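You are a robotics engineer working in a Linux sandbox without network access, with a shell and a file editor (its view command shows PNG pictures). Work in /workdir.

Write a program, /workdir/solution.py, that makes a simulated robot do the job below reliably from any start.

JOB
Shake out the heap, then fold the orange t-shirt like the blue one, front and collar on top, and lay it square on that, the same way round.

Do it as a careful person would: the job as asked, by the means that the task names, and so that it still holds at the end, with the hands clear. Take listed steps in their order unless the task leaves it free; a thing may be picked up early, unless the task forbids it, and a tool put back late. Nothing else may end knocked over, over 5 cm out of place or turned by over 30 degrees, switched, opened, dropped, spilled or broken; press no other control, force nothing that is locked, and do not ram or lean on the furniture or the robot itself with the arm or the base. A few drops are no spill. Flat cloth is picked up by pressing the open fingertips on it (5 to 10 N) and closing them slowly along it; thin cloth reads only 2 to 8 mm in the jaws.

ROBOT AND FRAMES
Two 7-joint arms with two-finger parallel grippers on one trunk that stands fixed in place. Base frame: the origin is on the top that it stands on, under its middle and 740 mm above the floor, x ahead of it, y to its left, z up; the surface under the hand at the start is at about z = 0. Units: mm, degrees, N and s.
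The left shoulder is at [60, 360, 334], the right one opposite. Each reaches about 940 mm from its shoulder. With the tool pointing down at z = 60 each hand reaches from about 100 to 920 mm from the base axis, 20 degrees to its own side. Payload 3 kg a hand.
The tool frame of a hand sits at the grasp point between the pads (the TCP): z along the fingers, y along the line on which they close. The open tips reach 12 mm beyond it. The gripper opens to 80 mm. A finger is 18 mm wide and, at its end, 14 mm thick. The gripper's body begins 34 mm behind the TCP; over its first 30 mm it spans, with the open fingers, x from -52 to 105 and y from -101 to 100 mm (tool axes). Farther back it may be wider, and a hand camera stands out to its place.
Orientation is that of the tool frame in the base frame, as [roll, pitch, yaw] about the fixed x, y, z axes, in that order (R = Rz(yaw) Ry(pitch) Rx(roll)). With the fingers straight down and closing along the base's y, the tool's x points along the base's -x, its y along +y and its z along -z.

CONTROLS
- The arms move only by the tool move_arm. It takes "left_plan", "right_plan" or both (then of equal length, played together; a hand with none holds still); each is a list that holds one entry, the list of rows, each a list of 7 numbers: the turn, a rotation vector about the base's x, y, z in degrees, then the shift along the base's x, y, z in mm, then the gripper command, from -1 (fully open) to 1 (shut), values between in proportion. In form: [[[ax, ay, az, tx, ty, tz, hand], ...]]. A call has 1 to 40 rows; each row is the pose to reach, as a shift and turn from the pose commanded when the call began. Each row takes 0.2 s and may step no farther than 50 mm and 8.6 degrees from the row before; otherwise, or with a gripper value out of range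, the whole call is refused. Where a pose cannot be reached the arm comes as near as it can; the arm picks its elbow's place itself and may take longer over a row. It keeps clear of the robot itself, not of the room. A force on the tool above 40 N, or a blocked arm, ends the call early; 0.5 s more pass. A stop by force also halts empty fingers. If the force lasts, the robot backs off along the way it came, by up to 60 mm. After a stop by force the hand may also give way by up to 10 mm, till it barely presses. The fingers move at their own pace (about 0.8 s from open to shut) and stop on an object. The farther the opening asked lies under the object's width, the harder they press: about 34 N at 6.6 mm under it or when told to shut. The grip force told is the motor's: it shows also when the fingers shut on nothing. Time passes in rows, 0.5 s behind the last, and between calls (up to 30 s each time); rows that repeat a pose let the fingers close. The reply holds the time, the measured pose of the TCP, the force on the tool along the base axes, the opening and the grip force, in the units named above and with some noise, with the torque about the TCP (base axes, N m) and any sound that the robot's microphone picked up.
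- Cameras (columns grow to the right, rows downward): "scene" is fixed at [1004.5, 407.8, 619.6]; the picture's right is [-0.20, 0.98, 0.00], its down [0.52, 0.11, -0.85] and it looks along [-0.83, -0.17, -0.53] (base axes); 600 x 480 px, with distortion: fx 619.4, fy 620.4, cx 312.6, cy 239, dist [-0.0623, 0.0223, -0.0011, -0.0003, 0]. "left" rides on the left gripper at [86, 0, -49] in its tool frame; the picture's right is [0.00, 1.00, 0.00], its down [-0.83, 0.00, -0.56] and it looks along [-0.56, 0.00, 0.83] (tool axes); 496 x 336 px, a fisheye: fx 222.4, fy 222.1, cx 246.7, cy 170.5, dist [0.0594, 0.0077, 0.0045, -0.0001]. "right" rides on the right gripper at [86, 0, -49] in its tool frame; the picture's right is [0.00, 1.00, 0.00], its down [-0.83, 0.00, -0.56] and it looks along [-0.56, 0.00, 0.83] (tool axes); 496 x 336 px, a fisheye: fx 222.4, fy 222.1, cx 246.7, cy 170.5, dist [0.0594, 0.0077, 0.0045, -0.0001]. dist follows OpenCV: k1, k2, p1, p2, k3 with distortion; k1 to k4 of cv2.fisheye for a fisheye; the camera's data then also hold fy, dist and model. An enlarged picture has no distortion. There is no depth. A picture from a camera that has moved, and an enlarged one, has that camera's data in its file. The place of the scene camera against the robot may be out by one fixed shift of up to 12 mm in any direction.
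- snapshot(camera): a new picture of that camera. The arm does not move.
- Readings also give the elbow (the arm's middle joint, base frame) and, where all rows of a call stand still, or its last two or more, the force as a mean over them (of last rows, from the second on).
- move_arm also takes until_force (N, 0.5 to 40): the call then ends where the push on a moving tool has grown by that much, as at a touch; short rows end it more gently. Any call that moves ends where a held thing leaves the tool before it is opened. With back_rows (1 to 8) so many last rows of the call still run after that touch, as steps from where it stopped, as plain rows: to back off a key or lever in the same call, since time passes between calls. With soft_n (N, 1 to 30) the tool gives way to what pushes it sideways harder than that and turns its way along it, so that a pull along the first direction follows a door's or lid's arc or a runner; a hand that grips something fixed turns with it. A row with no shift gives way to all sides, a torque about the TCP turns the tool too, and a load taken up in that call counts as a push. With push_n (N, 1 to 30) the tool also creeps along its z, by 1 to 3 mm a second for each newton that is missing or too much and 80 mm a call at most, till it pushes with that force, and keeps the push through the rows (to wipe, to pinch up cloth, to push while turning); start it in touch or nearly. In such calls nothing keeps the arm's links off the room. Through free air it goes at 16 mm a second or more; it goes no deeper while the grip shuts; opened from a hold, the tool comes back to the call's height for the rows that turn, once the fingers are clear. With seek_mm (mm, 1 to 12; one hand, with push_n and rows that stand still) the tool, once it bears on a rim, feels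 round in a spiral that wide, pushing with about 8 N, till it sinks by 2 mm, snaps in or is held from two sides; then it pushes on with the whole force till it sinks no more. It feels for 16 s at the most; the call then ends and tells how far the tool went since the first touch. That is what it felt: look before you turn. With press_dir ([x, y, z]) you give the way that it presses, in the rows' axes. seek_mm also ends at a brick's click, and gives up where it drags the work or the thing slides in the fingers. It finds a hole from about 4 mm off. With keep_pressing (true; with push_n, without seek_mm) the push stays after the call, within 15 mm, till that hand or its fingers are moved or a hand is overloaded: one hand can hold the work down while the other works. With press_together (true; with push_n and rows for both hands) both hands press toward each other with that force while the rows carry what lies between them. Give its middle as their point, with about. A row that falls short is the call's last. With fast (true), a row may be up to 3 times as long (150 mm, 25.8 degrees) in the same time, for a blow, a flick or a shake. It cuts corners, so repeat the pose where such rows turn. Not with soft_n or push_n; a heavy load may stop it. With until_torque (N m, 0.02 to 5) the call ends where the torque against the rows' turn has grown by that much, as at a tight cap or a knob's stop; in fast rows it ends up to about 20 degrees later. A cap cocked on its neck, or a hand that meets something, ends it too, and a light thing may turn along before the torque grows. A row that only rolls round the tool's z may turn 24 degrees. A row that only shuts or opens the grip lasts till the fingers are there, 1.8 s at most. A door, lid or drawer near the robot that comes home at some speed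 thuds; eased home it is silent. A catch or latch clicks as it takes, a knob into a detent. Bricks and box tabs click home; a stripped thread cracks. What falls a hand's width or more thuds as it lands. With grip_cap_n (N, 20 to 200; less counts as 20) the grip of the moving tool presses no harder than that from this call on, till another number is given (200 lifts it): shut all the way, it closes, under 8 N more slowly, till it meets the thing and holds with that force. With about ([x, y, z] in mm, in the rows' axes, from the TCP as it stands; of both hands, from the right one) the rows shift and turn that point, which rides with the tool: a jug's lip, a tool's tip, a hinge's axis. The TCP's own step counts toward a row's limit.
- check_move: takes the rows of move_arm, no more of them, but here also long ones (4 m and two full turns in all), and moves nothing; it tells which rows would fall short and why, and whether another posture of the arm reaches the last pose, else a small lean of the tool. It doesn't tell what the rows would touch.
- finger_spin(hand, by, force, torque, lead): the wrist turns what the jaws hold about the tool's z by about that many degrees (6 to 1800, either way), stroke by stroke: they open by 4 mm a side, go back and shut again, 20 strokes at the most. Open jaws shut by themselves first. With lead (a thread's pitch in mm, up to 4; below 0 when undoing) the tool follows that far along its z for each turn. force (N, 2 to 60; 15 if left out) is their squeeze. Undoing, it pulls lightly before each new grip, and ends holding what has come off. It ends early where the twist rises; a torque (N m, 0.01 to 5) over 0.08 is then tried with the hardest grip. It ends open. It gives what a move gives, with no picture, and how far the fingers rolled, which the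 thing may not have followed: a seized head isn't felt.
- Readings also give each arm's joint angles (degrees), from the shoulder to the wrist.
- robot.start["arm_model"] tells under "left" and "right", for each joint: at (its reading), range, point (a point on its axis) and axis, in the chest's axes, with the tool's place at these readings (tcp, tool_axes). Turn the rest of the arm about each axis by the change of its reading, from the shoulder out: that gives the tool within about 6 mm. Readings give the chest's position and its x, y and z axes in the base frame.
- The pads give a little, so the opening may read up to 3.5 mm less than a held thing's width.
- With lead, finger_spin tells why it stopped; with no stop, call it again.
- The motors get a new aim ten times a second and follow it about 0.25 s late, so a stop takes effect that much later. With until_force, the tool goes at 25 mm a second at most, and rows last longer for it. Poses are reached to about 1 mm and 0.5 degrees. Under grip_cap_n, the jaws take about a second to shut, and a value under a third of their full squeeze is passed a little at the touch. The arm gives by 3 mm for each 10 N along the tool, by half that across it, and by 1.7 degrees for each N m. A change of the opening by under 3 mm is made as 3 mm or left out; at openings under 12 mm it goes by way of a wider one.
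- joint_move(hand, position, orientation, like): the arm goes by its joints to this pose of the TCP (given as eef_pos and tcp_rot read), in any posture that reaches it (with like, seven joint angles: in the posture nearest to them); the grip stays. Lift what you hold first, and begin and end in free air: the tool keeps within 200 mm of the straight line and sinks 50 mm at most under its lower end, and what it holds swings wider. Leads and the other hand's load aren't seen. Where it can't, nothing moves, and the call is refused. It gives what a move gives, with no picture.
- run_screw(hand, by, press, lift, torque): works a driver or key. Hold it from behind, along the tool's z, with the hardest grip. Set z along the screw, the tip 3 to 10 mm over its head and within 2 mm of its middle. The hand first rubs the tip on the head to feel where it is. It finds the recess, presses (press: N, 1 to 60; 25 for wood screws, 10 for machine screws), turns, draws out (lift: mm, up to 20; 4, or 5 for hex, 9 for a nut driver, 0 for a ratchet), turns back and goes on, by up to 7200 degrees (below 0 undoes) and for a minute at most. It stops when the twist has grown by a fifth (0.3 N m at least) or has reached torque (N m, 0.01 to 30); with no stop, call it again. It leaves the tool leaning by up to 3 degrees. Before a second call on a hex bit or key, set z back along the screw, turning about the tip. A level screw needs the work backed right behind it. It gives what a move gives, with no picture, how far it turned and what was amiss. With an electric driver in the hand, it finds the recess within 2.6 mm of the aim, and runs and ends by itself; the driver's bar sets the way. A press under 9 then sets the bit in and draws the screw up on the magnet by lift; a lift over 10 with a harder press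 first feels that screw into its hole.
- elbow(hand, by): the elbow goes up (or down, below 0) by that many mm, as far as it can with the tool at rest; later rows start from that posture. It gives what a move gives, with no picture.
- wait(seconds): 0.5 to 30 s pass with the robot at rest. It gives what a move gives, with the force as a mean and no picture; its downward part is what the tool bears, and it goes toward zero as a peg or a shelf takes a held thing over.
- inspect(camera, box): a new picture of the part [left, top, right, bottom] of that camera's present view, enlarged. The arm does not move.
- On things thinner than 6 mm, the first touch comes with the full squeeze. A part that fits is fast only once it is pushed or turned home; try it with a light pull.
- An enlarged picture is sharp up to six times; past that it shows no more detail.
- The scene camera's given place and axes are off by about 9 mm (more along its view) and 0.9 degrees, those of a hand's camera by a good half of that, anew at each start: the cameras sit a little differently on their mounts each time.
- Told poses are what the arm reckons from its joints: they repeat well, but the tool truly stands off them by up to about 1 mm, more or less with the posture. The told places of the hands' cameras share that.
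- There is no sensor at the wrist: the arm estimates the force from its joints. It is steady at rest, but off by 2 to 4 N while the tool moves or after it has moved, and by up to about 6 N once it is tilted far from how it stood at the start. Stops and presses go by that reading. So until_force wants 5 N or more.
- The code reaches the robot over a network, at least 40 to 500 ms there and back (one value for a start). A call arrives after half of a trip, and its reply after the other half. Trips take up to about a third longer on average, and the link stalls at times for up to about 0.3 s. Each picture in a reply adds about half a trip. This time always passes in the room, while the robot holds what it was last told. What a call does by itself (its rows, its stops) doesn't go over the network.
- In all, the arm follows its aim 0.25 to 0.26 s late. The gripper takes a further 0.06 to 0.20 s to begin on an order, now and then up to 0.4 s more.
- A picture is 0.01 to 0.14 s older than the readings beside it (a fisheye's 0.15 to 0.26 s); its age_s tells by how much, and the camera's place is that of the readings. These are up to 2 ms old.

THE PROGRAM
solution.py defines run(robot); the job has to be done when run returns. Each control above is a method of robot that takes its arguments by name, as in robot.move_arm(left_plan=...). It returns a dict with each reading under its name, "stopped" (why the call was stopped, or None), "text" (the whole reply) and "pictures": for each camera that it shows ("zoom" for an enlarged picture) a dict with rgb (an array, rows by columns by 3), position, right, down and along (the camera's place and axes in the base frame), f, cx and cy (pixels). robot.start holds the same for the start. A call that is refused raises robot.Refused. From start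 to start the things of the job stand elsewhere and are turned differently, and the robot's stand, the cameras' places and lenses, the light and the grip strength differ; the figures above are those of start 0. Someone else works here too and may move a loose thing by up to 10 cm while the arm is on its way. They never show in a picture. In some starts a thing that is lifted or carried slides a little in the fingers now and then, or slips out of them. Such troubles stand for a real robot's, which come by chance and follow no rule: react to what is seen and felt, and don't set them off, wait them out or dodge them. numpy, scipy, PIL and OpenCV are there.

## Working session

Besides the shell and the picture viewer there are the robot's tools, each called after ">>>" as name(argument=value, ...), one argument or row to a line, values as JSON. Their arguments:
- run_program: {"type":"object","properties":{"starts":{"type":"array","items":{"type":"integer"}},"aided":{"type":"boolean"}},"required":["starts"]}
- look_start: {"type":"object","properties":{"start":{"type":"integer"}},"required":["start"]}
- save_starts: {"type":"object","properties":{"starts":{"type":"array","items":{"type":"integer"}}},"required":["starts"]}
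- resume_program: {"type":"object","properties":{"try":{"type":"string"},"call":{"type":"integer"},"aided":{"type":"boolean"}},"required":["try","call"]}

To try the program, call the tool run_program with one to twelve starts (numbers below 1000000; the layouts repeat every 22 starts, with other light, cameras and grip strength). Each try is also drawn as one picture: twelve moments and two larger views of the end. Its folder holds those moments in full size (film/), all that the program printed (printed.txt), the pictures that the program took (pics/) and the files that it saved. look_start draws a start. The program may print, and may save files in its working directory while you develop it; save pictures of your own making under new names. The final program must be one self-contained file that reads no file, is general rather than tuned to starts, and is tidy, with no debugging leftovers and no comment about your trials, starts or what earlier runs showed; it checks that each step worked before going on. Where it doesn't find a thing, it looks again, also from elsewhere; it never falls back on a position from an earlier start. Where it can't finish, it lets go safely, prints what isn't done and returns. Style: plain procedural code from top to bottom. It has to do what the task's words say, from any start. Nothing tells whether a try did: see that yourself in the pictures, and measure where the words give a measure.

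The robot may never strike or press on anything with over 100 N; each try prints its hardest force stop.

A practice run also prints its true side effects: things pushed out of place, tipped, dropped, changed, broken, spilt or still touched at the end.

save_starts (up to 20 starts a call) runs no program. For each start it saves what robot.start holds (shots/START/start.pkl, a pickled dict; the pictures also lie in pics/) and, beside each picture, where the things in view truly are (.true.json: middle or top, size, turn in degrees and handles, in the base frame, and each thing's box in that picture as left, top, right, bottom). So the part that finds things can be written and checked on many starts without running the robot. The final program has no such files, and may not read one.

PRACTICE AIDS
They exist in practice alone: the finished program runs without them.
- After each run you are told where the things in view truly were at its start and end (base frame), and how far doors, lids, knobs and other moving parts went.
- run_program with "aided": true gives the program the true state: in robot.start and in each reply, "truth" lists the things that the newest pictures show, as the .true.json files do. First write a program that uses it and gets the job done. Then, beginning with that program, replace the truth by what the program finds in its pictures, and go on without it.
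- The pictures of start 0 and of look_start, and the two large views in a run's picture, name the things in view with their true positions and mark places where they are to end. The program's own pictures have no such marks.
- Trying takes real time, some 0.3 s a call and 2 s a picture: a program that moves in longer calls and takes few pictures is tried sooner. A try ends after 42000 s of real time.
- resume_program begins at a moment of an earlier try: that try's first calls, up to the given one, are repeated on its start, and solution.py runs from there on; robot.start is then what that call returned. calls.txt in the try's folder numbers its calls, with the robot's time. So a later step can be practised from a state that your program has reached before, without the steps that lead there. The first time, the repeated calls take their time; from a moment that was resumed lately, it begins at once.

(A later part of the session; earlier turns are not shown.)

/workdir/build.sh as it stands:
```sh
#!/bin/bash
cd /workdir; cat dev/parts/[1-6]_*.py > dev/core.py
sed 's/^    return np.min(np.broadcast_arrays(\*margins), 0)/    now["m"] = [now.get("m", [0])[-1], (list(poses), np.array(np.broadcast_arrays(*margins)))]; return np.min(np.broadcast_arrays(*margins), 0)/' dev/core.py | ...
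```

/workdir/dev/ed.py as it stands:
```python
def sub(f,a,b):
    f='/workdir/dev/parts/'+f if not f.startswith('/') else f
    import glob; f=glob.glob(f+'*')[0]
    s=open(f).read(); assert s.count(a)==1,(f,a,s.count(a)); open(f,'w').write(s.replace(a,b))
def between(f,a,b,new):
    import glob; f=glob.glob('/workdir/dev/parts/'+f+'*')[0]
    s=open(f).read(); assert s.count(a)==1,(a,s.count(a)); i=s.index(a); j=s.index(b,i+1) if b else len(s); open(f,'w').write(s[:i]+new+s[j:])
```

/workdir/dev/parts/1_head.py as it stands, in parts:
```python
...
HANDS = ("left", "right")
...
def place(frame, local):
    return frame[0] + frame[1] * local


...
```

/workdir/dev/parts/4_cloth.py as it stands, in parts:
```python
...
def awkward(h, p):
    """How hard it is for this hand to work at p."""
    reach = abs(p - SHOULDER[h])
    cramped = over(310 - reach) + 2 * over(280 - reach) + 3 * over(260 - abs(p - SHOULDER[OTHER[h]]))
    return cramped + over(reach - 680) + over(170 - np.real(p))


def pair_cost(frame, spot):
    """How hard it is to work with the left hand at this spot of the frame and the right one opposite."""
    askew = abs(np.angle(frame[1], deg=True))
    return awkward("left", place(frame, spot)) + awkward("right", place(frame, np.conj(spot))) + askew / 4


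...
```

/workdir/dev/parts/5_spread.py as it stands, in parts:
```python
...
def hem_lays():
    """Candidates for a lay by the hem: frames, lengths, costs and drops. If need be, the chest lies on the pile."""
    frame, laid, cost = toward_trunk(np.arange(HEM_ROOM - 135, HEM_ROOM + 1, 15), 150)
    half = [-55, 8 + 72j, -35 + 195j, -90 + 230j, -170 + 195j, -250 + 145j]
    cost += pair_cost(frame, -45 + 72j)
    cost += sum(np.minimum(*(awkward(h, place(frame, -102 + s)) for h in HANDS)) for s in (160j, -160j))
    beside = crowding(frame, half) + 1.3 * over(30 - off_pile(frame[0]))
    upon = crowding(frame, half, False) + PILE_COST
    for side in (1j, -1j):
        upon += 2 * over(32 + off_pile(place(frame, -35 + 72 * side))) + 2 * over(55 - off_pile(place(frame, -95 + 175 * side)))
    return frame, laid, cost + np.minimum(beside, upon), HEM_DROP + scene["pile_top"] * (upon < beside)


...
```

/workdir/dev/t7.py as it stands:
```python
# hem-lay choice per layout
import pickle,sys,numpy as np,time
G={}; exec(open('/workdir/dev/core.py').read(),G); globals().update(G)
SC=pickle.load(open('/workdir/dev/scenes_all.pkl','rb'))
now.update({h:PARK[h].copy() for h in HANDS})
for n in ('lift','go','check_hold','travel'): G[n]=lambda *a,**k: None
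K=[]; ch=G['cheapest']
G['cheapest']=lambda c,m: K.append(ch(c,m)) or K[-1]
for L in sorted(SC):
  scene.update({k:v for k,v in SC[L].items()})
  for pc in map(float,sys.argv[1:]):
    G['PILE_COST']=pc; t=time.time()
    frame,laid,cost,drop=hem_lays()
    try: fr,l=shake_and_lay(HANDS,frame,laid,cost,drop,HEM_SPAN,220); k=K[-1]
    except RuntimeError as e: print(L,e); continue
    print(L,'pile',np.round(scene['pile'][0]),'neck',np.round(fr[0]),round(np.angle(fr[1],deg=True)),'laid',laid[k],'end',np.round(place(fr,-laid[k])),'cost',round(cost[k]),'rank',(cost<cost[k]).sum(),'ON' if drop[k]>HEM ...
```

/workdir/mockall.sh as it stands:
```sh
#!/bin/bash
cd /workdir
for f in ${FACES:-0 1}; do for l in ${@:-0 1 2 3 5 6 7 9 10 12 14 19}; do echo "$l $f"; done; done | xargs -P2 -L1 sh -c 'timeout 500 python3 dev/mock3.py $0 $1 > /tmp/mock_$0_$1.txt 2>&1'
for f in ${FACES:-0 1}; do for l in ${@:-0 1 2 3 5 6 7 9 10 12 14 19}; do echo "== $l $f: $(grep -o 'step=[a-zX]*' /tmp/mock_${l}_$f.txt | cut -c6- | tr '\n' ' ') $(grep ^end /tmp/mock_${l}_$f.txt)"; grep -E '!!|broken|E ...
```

```bash
cd /workdir && cat > /tmp/e3.py <<'E'
exec(open('/workdir/dev/ed.py').read())
sub('5_','''    cost += pair_cost(frame, -45 + 72j)
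    cost += sum(np.minimum(*(awkward(h, place(frame, -102 + s)) for h in HANDS)) for s in (160j, -160j))
''','''    cost += pair_cost(frame, -45 + 72j)
    for pinched, weight in ((-102 + 160j, 1), (-102 - 160j, 1), (55 - laid + 105j, 0.3), (55 - laid - 105j, 0.3)):
        cost += weight * np.minimum(*(awkward(h, place(frame, pinched)) for h in HANDS))
''')
E
python3 /tmp/e3.py && ./build.sh && python3 dev/t7.py 70 | cut -c1-120 && time ./mockall.sh
```

```text
1254 dev/core.py
0 pile (534-1j) neck (570+0j) 0 laid 400 end (170+0j) cost 111 rank 0 ON off [-55. -28. -31.  88.  79.] 0.4s
1 pile (186-559j) neck (485-3j) 30 laid 295 end (230-150j) cost 130 rank 17  off [547. 545. 484. 535. 386.] 0.2s
2 pile (313-495j) neck (636+50j) 30 laid 400 end (290-150j) cost 9 rank 0  off [519. 498. 472. 525. 394.] 0.2s
3 pile (393+16j) neck (435+15j) 0 laid 325 end (110+15j) cost 236 rank 1 ON off [-43. -25. -28.  57.  85.] 0.3s
4 pile (626+109j) neck (498-223j) -45 laid 400 end (215+60j) cost 62 rank 14  off [252. 172. 296.  53. 400.] 0.2s
5 pile (513-10j) neck (552-22j) -7 laid 400 end (155+30j) cost 129 rank 1 ON off [-46. -37. -24.  80.  87.] 0.2s
6 pile (512-5j) neck (540+0j) 0 laid 400 end (140+0j) cost 129 rank 1 ON off [-59. -28. -34.  80.  85.] 0.2s
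7 pile (431+0j) neck (480+0j) 0 laid 370 end (110+0j) cost 198 rank 1 ON off [-46. -29. -21.  82.  80.] 0.2s
8 pile (543+169j) neck (439+80j) 15 laid 310 end (140+0j) cost 141 rank 22  off [ 40.  57. 111. 135. 220.] 0.3s
9 pile (420+41j) neck (458+22j) -23 laid 295 end (185+135j) cost 236 rank 0 ON off [-46. -32. -27.  75.  80.] 0.3s
10 pile (581+296j) neck (690-45j) 0 laid 400 end (290-45j) cost 2 rank 0  off [248. 168. 310.  70. 419.] 0.2s
11 pile (602+98j) neck (492+33j) 7 laid 370 end (125-15j) cost 97 rank 27  off [ 26.  47. 101. 153. 215.] 0.2s
12 pile (415+56j) neck (462+59j) 7 laid 340 end (125+15j) cost 215 rank 0 ON off [-44. -32. -22.  78.  82.] 0.2s
14 pile (488-22j) neck (537-37j) -7 laid 400 end (140+15j) cost 145 rank 1 ON off [-35. -31. -21.  61.  83.] 0.2s
15 pile (463+74j) neck (510+75j) 0 laid 325 end (185+75j) cost 214 rank 1 ON off [-49. -30. -22.  86.  79.] 0.3s
17 pile (365-537j) neck (591-155j) -30 laid 400 end (245+45j) cost 10 rank 1  off [346. 405. 267. 487. 162.] 0.2s
19 pile (525-6j) neck (570+0j) 0 laid 400 end (170+0j) cost 120 rank 1 ON off [-49. -23. -32.  81.  71.] 0.2s
== 0 0: start line tips way tips way tips tips hem sleeve corner folded  end t=266 c=147 real=14
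== 1 0: start line tips way tips tips way tips tips tips hem sleeve corner folded carried  end t=295 c=163 real=15
== 2 0: start line tips way tips way tips tips hem sleeve corner folded carried  end t=276 c=152 real=14
== 3 0: start line tips way line tips way tips way line tips way line tips way tips way line tips way line tips way tips way line tips way line tips way tips way line tips way line tips way  end t=714 c=374 real=29
!! call 65 gap -3 pole 84  row 7/10 ['right'] L10[268. 114. 312.] R7[248.  17. 323.] q3 [8, 2]
!! call 130 gap -3 pole 85  row 7/10 ['right'] L10[268. 114. 312.] R7[249.  17. 323.] q3 [8, 2]
!! call 195 gap -3 pole 85  row 7/10 ['right'] L10[268. 114. 312.] R7[249.  17. 323.] q3 [8, 2]
!! call 260 gap -3 pole 85  row 7/10 ['right'] L10[268. 114. 312.] R7[249.  17. 323.] q3 [8, 2]
== 5 0: start line tips way tips way tips tips hem sleeve corner folded  end t=269 c=148 real=14
!! call 47 gap -5 pole 71  row 4/10 ['right'] L10[241.  94. 328.] R1[260.  14. 338.] q3 [5, 8]
!! call 61 gap -12 pole 69  row 4/10 ['left'] L3[260. -16. 338.] R10[241. -89. 328.] q3 [8, 5]
== 6 0: start line tips way tips way tips tips hem sleeve corner folded  end t=264 c=146 real=13
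!! call 60 gap -3 pole 73  row 4/10 ['right'] L10[241.  93. 328.] R1[265.  12. 338.] q3 [5, 5]
== 7 0: start line tips way tips way tips tips hem sleeve corner folded  end t=269 c=148 real=14
!! call 33 gap 2 pole 50  row 4/10 ['left'] L7[200.   4. 387.] R10[222. -78. 327.] q3 [11, 21]
== 9 0: start line tips way tips way tips tips line tips tips line tips tips line tips tips line tips tips line tips tips line tips tips line tips tips line  end t=715 c=384 real=28
step broken off: no room for the move
== 10 0: start line tips way tips way tips tips hem sleeve corner folded carried  end t=280 c=154 real=14
== 12 0: start line tips way tips way tips tips hem sleeve corner folded  end t=271 c=149 real=13
== 14 0: start line tips way tips way tips tips hem sleeve corner folded  end t=269 c=148 real=13
!! call 61 gap -3 pole 42  row 3/10 ['left'] L7[210.  28. 357.] R10[195. -68. 333.] q3 [9, 10]
== 19 0: start line tips tips way tips way tips tips tips hem sleeve corner folded  end t=273 c=153 real=14
!! call 49 gap 5 pole 68  row 4/10 ['right'] L10[255. 101. 333.] R7[243.  16. 396.] q3 [4, 11]
== 0 1: start line tips way tips way tips tips tips tips tips tips way tips way tips tips hem sleeve corner folded  end t=408 c=224 real=18
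!! call 129 gap -3 pole 83  row 4/10 ['right'] L10[249.  96. 331.] R7[247.  20. 394.] q3 [4, 8]
== 1 1: start line tips way tips tips way tips tips tips tips tips tips tips way tips way tips tips tips hem sleeve corner folded carried  end t=449 c=247 real=21
== 2 1: start line tips tips way tips tips tips tips tips tips way tips way tips tips hem sleeve corner folded carried  end t=414 c=225 real=19
== 3 1: start line tips way tips way tips way wayX line tips way tips way line tips way line tips way tips way line tips way line tips way tips way line tips way line tips way tips way line  end t=709 c=374 real=28
step broken off: no room for the move
!! call 103 gap -3 pole 85  row 7/10 ['right'] L10[268. 114. 312.] R7[249.  17. 323.] q3 [8, 2]
!! call 168 gap -3 pole 85  row 7/10 ['right'] L10[268. 114. 312.] R7[249.  17. 323.] q3 [8, 2]
!! call 233 gap -3 pole 85  row 7/10 ['right'] L10[268. 114. 312.] R7[249.  17. 323.] q3 [8, 2]
== 5 1: start line tips tips way tips tips tips tips tips tips way tips way tips tips hem sleeve corner folded  end t=408 c=222 real=18
!! call 40 gap 3 pole 93  row 3/10 ['left', 'right'] L9[326.  48. 492.] R10[296. -58. 516.] q3 [3, 9]
!! call 44 gap 4 pole 78  row 4/10 ['right'] L10[248.  95. 325.] R1[271.   7. 338.] q3 [2, 3]
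!! call 58 gap -6 pole 72  row 4/10 ['left'] L3[266. -13. 338.] R10[241. -91. 328.] q3 [5, 5]
!! call 112 gap -18 pole 66  row 4/10 ['left'] L3[254. -20. 339.] R10[241. -88. 328.] q3 [12, 5]
== 6 1: start line tips way tips way tips tips tips tips tips way tips tips way tips tips hem sleeve corner folded  end t=413 c=226 real=18
!! call 61 gap -11 pole 69  row 4/10 ['right'] L10[241.  92. 328.] R1[257.  17. 339.] q3 [5, 10]
!! call 130 gap -1 pole 76  row 4/10 ['right'] L10[241.  94. 328.] R7[240.  17. 393.] q3 [5, 5]
== 7 1: start line tips way tips way tips tips tips tips tips way tips way tips tips hem sleeve corner folded  end t=416 c=226 real=18
!! call 33 gap 2 pole 50  row 4/10 ['left'] L7[200.   4. 387.] R10[222. -78. 327.] q3 [11, 21]
!! call 80 gap 0 pole 49  row 4/10 ['right'] L10[222.  75. 327.] R7[202.  -4. 388.] q3 [14, 6]
!! call 102 gap 3 pole 49  row 4/10 ['right'] L10[222.  78. 327.] R7[199.  -4. 387.] q3 [26, 12]
== 9 1: start line tips way tips tips way tips tips tips tips tips way line tips way tips tips line tips tips line tips tips line tips tips line tips tips line tips tips  end t=711 c=384 real=28
!! call 44 gap -1 pole 107  row 5/10 ['left', 'right'] L10[311.  67. 600.] R9[285. -37. 621.] q3 [15, 5]
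step broken off: no room for the move
== 10 1: start line tips tips way tips tips tips tips tips tips tips way tips way tips tips hem sleeve corner folded carried  end t=421 c=230 real=19
== 12 1: start line tips tips way tips tips tipsX tipsX tips tips tips tips way wayX line tips way tips tips hem sleeve corner folded  end t=467 c=255 real=20
step broken off: no room for the move
!! call 64 gap -2 pole 109  row 9/10 ['left'] L13[ 324. -192.  476.] R10[ 309. -166.  413.] q3 [2, -5]
step broken off: no room for the move
== 14 1: start line tips tips way tips tips tips tips tips tips way tips way tips tips hem sleeve corner folded  end t=407 c=221 real=18
!! call 40 gap -1 pole 61  row 4/10 ['left', 'right'] L9[316.  61. 556.] R10[279. -41. 564.] q3 [1, 10]
!! call 44 gap -11 pole 50  row 4/10 ['right'] L10[232.  85. 319.] R1[233.  11. 336.] q3 [6, 7]
!! call 57 gap -1 pole 43  row 3/10 ['left'] L7[209.  28. 357.] R10[195. -69. 333.] q3 [10, 10]
!! call 77 gap 2 pole 46  row 4/10 ['right'] L10[261. 107. 303.] R0[262.  21. 330.] q3 [28, 9]
== 19 1: start line tips way tips way tips tips tips tips tips tips way tips tips way tips tips hem sleeve corner folded  end t=414 c=228 real=19
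real	3m54.360s
user	7m0.219s
sys	0m21.672s
```

```bash
cd /workdir && head -42 /tmp/mock_9_0.txt | cut -c1-190; echo; head -30 /tmp/mock_3_0.txt | tail -24 | cut -c1-190; grep -B6 -A2 '!!' /tmp/mock_5_0.txt | cut -c1-170; sed -n 1,200p dev/dry.py
```

```text
survey t=18 c=15 (311.841839028777+282.002023381295j) ('(420,41)@-153', 41, [548.0, 257.0, 257.0, 429.0], [[2.9, 2.3, -4.1, 0.5, 0.2, 0.0], [7.4, -1.7, 3.5, -0.2, -0.8, 0.0]])
   pile (420,42)@-153 []
L1 t=24 c=19 real=5 step=start mid (316,280) area 27 print 0 whole True held []
   pinch t=35 c=24 r[298, 200, 14, 90, 0, 0] op 5 [z15.4 F0 [z14.4 F0
   laid line (230,41)@105 270 span 0 off pile 86 t=45 c=27 r[300, -220, 150, 105, 10, 2] op 5
L2 t=47 c=30 real=6 step=line mid (264,-80) area 33 print 0 whole False held ['right']
   pinch t=56 c=34 l[222, 75, 14, -90, 0, 0] op 5 [z15.4 F0 [z14.4 F0
   laid tips (299,-9)@7 160 span 306 off pile 36 t=64 c=37 l[123, 97, 145, -82, 17, -7] op 5 r[157, -157, 145, 98, 28, 10] op 5
L3 t=69 c=41 real=7 step=tips mid (193,-25) area 74 print 0 whole True held ['left']
   fit 70 0.84 (292,25)@10
   fit 61 0.49 (313,-190)@-14
   made way l[231, 353, 85, -82, 38, -1] op 5
L4 t=74 c=45 real=7 step=way mid (193,-25) area 73 print 0 whole True held ['left']
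   pinch t=83 c=49 r[253, 143, 14, 75, 0, 0] op 5 [z15.4 F0 [z14.4 F0
   laid tips (313,-25)@30 130 span 212 off pile 31 t=91 c=52 l[147, 2, 175, -60, 17, -7] op 5 r[253, -182, 175, 120, 14, 3] op 5
L5 t=98 c=57 real=8 step=tips mid (232,-69) area 63 print 0 whole True held ['right']
   fit 70 0.83 (328,-57)@28
   fit 61 0.48 (214,126)@51
   made way r[318, -375, 85, 120, 16, 0] op 5
L6 t=104 c=61 real=8 step=way mid (232,-69) area 63 print 0 whole True held ['right']
   pinch t=115 c=66 l[368, -173, 14, -60, 0, 0] op 5 [z15.4 F0 [z14.4 F0
   laid tips (313,-25)@30 130 span 208 off pile 31 t=123 c=69 l[148, 0, 175, -60, 17, -7] op 5 r[252, -180, 175, 120, 14, 3] op 5
L7 t=130 c=74 real=9 step=tips mid (235,-70) area 53 print 0 whole True held ['left']
   fit 70 1.00 (314,-24)@30
   flat hem
L8 t=141 c=80 real=10 step=tips mid (235,-70) area 53 print 0 whole True held []
   fit 70 1.00 (314,-24)@30
   flat hem
   pinch t=157 c=87 l[224, 70, 14, -60, 0, 0] op 5 r[351, -150, 14, 120, 0, 0] op 5 [z15.4 F0 [z14.4 F0 [z15.4 F0 [z14.4 F0
   laid hem (458,22)@-23 295 span 256 off pile -46 t=165 c=90 l[303, 225, 183, -112, 10, -2] op 5 r[205, -12, 183, 68, 0, 0] op 5
   daisy False []
   NOROOM leftnear -46 row 4/5 ['advance', 'spread_further', 'lay_by_hem']
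step broken off: no room for the move
   recover t=165 c=93 l[303, 225, 183, -112, 10, -2] op 5 r[205, -12, 183, 68, 0, 0] op 5 ['[z15.4 F0', '[z14.4 F0', '[z15.4 F0', '[z14.4 F0']
   laid line (295,-134)@-60 270 span 0 off pile 111 t=182 c=100 l[160, 100, 150, -60, 13, -5] op 5
L9 t=184 c=103 real=11 step=line mid (229,-24) area 33 print 0 whole True held ['left']
   pinch t=193 c=107 r[311, -165, 14, 90, 0, 0] op 5 [z15.4 F0 [z14.4 F0
   laid tips (299,-9)@7 160 span 305 off pile 37 t=201 c=110 l[123, 97, 145, -82, 17, -7] op 5 r[157, -157, 145, 98, 28, 10] op 5
L10 t=206 c=114 real=12 step=tips mid (194,-23) area 62 print 0 whole True held ['right']
   fit 70 1.00 (300,-9)@8
   flat hem
L11 t=214 c=119 real=12 step=tips mid (195,-23) area 62 print 0 whole True held []

   pinch t=56 c=34 r[155, -2, 18, 45, 17, 17] op 5 [z19.0 F0 [z18.0 F0
   laid tips (264,-29)@38 100 span 305 off pile 34 t=64 c=37 l[107, 12, 205, -52, 25, -12] op 5 r[263, -192, 205, 128, 19, 4] op 5
L3 t=72 c=42 real=7 step=tips mid (208,-79) area 52 print 0 whole True held ['right']
   fit 70 0.84 (241,-2)@40
   fit 61 0.48 (368,-177)@17
   made way r[268, -264, 85, 128, 24, 3] op 5
L4 t=76 c=46 real=7 step=way mid (208,-80) area 52 print 0 whole True held ['right']
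   pinch t=90 c=52 r[337, -148, 14, 30, 0, 0] op 5 [z15.4 F0 [z14.4 F0
   laid line (295,174)@60 270 span 0 off pile 86 t=99 c=55 r[160, -60, 150, 60, 0, 0] op 5
L5 t=102 c=58 real=8 step=line mid (233,61) area 33 print 0 whole True held ['right']
   pinch t=110 c=62 l[313, 204, 14, -105, 0, 0] op 5 [z15.4 F0 [z14.4 F0
   laid tips (264,-29)@38 100 span 305 off pile 35 t=118 c=65 l[107, 12, 205, -52, 25, -12] op 5 r[263, -192, 205, 128, 19, 4] op 5
L6 t=126 c=70 real=8 step=tips mid (204,-75) area 52 print 0 whole True held ['left']
   fit 70 0.83 (284,-58)@35
   fit 61 0.49 (181,59)@59
   made way l[182, 144, 85, -52, 21, -7] op 5
L7 t=131 c=74 real=9 step=way mid (205,-76) area 52 print 0 whole True held ['left']
!! call 65 gap -3 pole 84  row 7/10 ['right'] L10[268. 114. 312.] R7[248.  17. 323.] q3 [8, 2]
   pinch t=140 c=78 r[216, -3, 14, 90, 0, 0] op 5 [z15.4 F0 [z14.4 F0
   laid tips (277,37)@-23 100 span 200 off pile 28 t=148 c=81 l[223, 167, 205, -112, 23, -7] op 5 r[147, -17, 205, 68, 15, 6] op 5
L8 t=155 c=86 real=9 step=tips mid (208,65) area 44 print 0 whole True held ['right']
   fit 70 1.00 (279,36)@-23
   fit 61 0.41 (333,210)@1
   made way r[172, -114, 85, 68, 15, 6] op 5
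   fit 70 0.84 (378,50)@2
   fit 61 0.43 (354,224)@27
   made way r[270, -313, 85, 90, 26, 2] op 5
L4 t=72 c=44 real=7 step=way mid (249,13) area 91 print 0 whole True held ['right']
   pinch t=83 c=49 l[364, -125, 14, -60, 0, 0] op 5 [z15.4 F0 [z14.4 F0
   laid tips (380,15)@0 210 span 211 off pile 30 t=92 c=52 l[170, 120, 95, -90, 17, -6] op 5 r[170, -90, 95, 90, 9, 4] op 5
!! call 47 gap -5 pole 71  row 4/10 ['right'] L10[241.  94. 328.] R1[260.  14. 338.] q3 [5, 8]
L5 t=96 c=56 real=8 step=tips mid (249,17) area 91 print 0 whole True held ['left']
   fit 70 0.83 (378,-20)@-3
   fit 61 0.47 (371,197)@21
   made way l[290, 340, 85, -90, 22, -1] op 5
L6 t=101 c=60 real=8 step=way mid (249,17) area 91 print 0 whole True held ['left']
   pinch t=113 c=65 r[365, 153, 14, 60, 0, 0] op 5 [z15.4 F0 [z14.4 F0
   laid tips (380,-15)@0 210 span 202 off pile 31 t=121 c=68 l[170, 86, 95, -90, 7, -3] op 5 r[170, -116, 95, 90, 17, 6] op 5
!! call 61 gap -12 pole 69  row 4/10 ['left'] L3[260. -16. 338.] R10[241. -89. 328.] q3 [8, 5]
L7 t=126 c=72 real=9 step=tips mid (246,-15) area 79 print 0 whole True held ['right']
   fit 70 1.00 (382,-15)@-0
# dry run of solution.py (an experiment) with a robot that only follows; reports IK trouble
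import sys,os,pickle,json,numpy as np,shutil
from scipy.spatial.transform import Rotation as Rot
sys.path.insert(0,'/workdir/dev'); import kin
class Refused(Exception): pass
class Dry:
    Refused=Refused
    def __init__(s,i,say):
        s.start=pickle.load(open(f'/workdir/shots/{i}/start.pkl','rb')); s.say=say
        s.r=dict(s.start); s.r['pictures']={}; s.q={h:s.start[h+'_joint angles'] for h in ('left','right')}; s.n=0
    def gaps(s,Q,n,bad=''):
        g=gp=999
        for i in range(n):
            sp=[kin.spheres(h,Q[h][i] if h in Q else s.q[h]) for h in ('left','right')]
            if kin.gap(*sp)<g:
                D=np.linalg.norm(sp[0][:,None,:3]-sp[1][None,:,:3],axis=2)-sp[0][:,None,3]-sp[1][None,:,3]; a,b=np.unravel_index(D.argmin(),D.shape)
                info=f"row {i}/{n} {list(Q)} L{a}{sp[0][a,:3].round()} R{b}{sp[1][b,:3].round()} q3 {[int((Q[h][i] if h in Q else s.q[h])[2]) for h in ('left','right')]}"
            g=min(g,kin.gap(*sp)); gp=min(gp,kin.gap(sp[0],kin.POLE),kin.gap(sp[1],kin.POLE))
        if bad or g<5 or gp<10: s.say(f'!! call {s.n} gap {g:.0f} pole {gp:.0f}',bad,info)
    def move_arm(s,left_plan=None,right_plan=None,fast=False,**kw):
        n=None; Q={}; s.n+=1; bad=''
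        assert not(fast and 'push_n' in kw)
        for h,p in (('left',left_plan),('right',right_plan)):
            if p is None: continue
            json.dumps([p,fast,kw])
            a=np.array(p[0]); assert 1<=len(a)<=40 and a.shape[1]==7 and n in (None,len(a)); n=len(a)
            assert np.abs(a[:,6]).max()<=1,a[:,6]
            b=np.vstack([np.zeros(7),a]); k=3 if fast else 1
            assert np.linalg.norm(np.diff(b[:,3:6],axis=0),axis=1).max()<=50*k,'step'
            R=Rot.from_rotvec(b[:,:3],degrees=True)
            assert np.degrees((R[1:]*R[:-1].inv()).magnitude()).max()<=8.6*k,'turn'
            Q[h]=[]; R0=Rot.from_euler('xyz',s.r[h+'_tcp_rot'],degrees=True)
            for i in range(n):
                s.q[h],e,ea,mg=kin.ik(h,np.array(s.r[h+'_eef_pos'])+a[i,3:6],(R[i+1]*R0).as_matrix(),s.q[h],9); Q[h].append(s.q[h])
                if e>3 or ea>2: bad=f' REACH {h} row {i} {np.round(np.array(s.r[h+"_eef_pos"])+a[i,3:6])} e={e:.0f} {ea:.0f} q={np.round(s.q[h])}'
            s.r[h+'_eef_pos']=[round(float(v),1) for v in np.array(s.r[h+'_eef_pos'])+a[-1,3:6]]
            s.r[h+'_tcp_rot']=list((R[-1]*R0).as_euler('xyz',degrees=True))
            s.r[h+'_opening']=max(4,40*(1-a[-1,6])); s.r[h+'_joint angles']=list(s.q[h])
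        s.gaps(Q,n,bad)
        s.r['time']=round(s.r['time']+.2*n+.7,1); s.r['stopped']=None
        return dict(s.r)
    def joint_move(s,hand,position,orientation,like):
        json.dumps([position,orientation,like]); s.n+=1
        q,e,ea,mg=kin.ik(hand,np.array(position),Rot.from_euler('xyz',orientation,degrees=True).as_matrix(),like,30)
        s.gaps({hand:np.linspace(s.q[hand],q,10)},10,f' JM REACH {hand} {np.round(position)} {e:.0f} {ea:.0f} {np.round(q)}' if e>3 or ea>2 else '')
        s.q[hand]=q; s.r[hand+'_eef_pos']=[round(v,1) for v in position]; s.r[hand+'_tcp_rot']=orientation; s.r[hand+'_joint angles']=list(q)
        s.r['time']=round(s.r['time']+2.4,1); s.r['stopped']=None
        return dict(s.r)
    def elbow(s,hand,by): return dict(s.r)
    def wait(s,seconds): s.r['time']+=seconds+.3; return dict(s.r)
    def snapshot(s,camera): return {'pictures':{camera:s.start['pictures'][camera]}}
    def inspect(s,camera,box): return {'pictures':{'zoom':s.start['pictures'][camera]}}
if __name__=='__main__':
    d='/tmp/mock/dry'; shutil.rmtree(d,ignore_errors=True); os.makedirs(d); os.chdir(d); os.environ['MOCKDIR']=d
    G={}; exec(compile(open('/workdir/solution.py').read(),'solution.py','exec'),G)
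    G['run'](Dry(int(sys.argv[1]) if len(sys.argv)>1 else 10,G['say']))
    for l in open('log.txt'):
        if not l.startswith(('down','pinched')): print(l.rstrip()[:150])
```

```bash
cd /workdir && ls dev dev/parts && wc -l dev/parts/*
```

```text
dev:
base.py
c5.py
c6.py
cal.py
cal2.py
cheat.py
core.py
core_v1.py
dry.py
e1.py
e10.py
e11.py
e12.py
e13.py
e2.py
e3.py
e4.py
e5.py
e6.py
e7.py
e8.py
e9.py
ed.py
f1.py
f2.py
flib.py
g1.py
g2.py
g3.py
g4.py
hooks.py
hooks_v1.py
kin.py
mock.py
mock2.py
mock3.py
once.py
parts
parts_h
parts_s2
parts_v1
parts_v2
pile.py
scenes.pkl
scenes_all.pkl
st.py
t1.py
t10.py
t11.py
t2.py
t20.py
t21.py
t22.py
t23.py
t24.py
t25.py
t26.py
t3.py
t4.py
t5.py
t6.py
t7.py
t8.py
t9.py
tab.py
tab2.py
x1.py
x35.py
x36.py
x37.py
xh.py
xlib.py

dev/parts:
1_head.py
2_arms.py
3_sight.py
4_cloth.py
5_spread.py
6_fold.py
  123 dev/parts/1_head.py
  186 dev/parts/2_arms.py
  361 dev/parts/3_sight.py
  156 dev/parts/4_cloth.py
  223 dev/parts/5_spread.py
  205 dev/parts/6_fold.py
 1254 total
```

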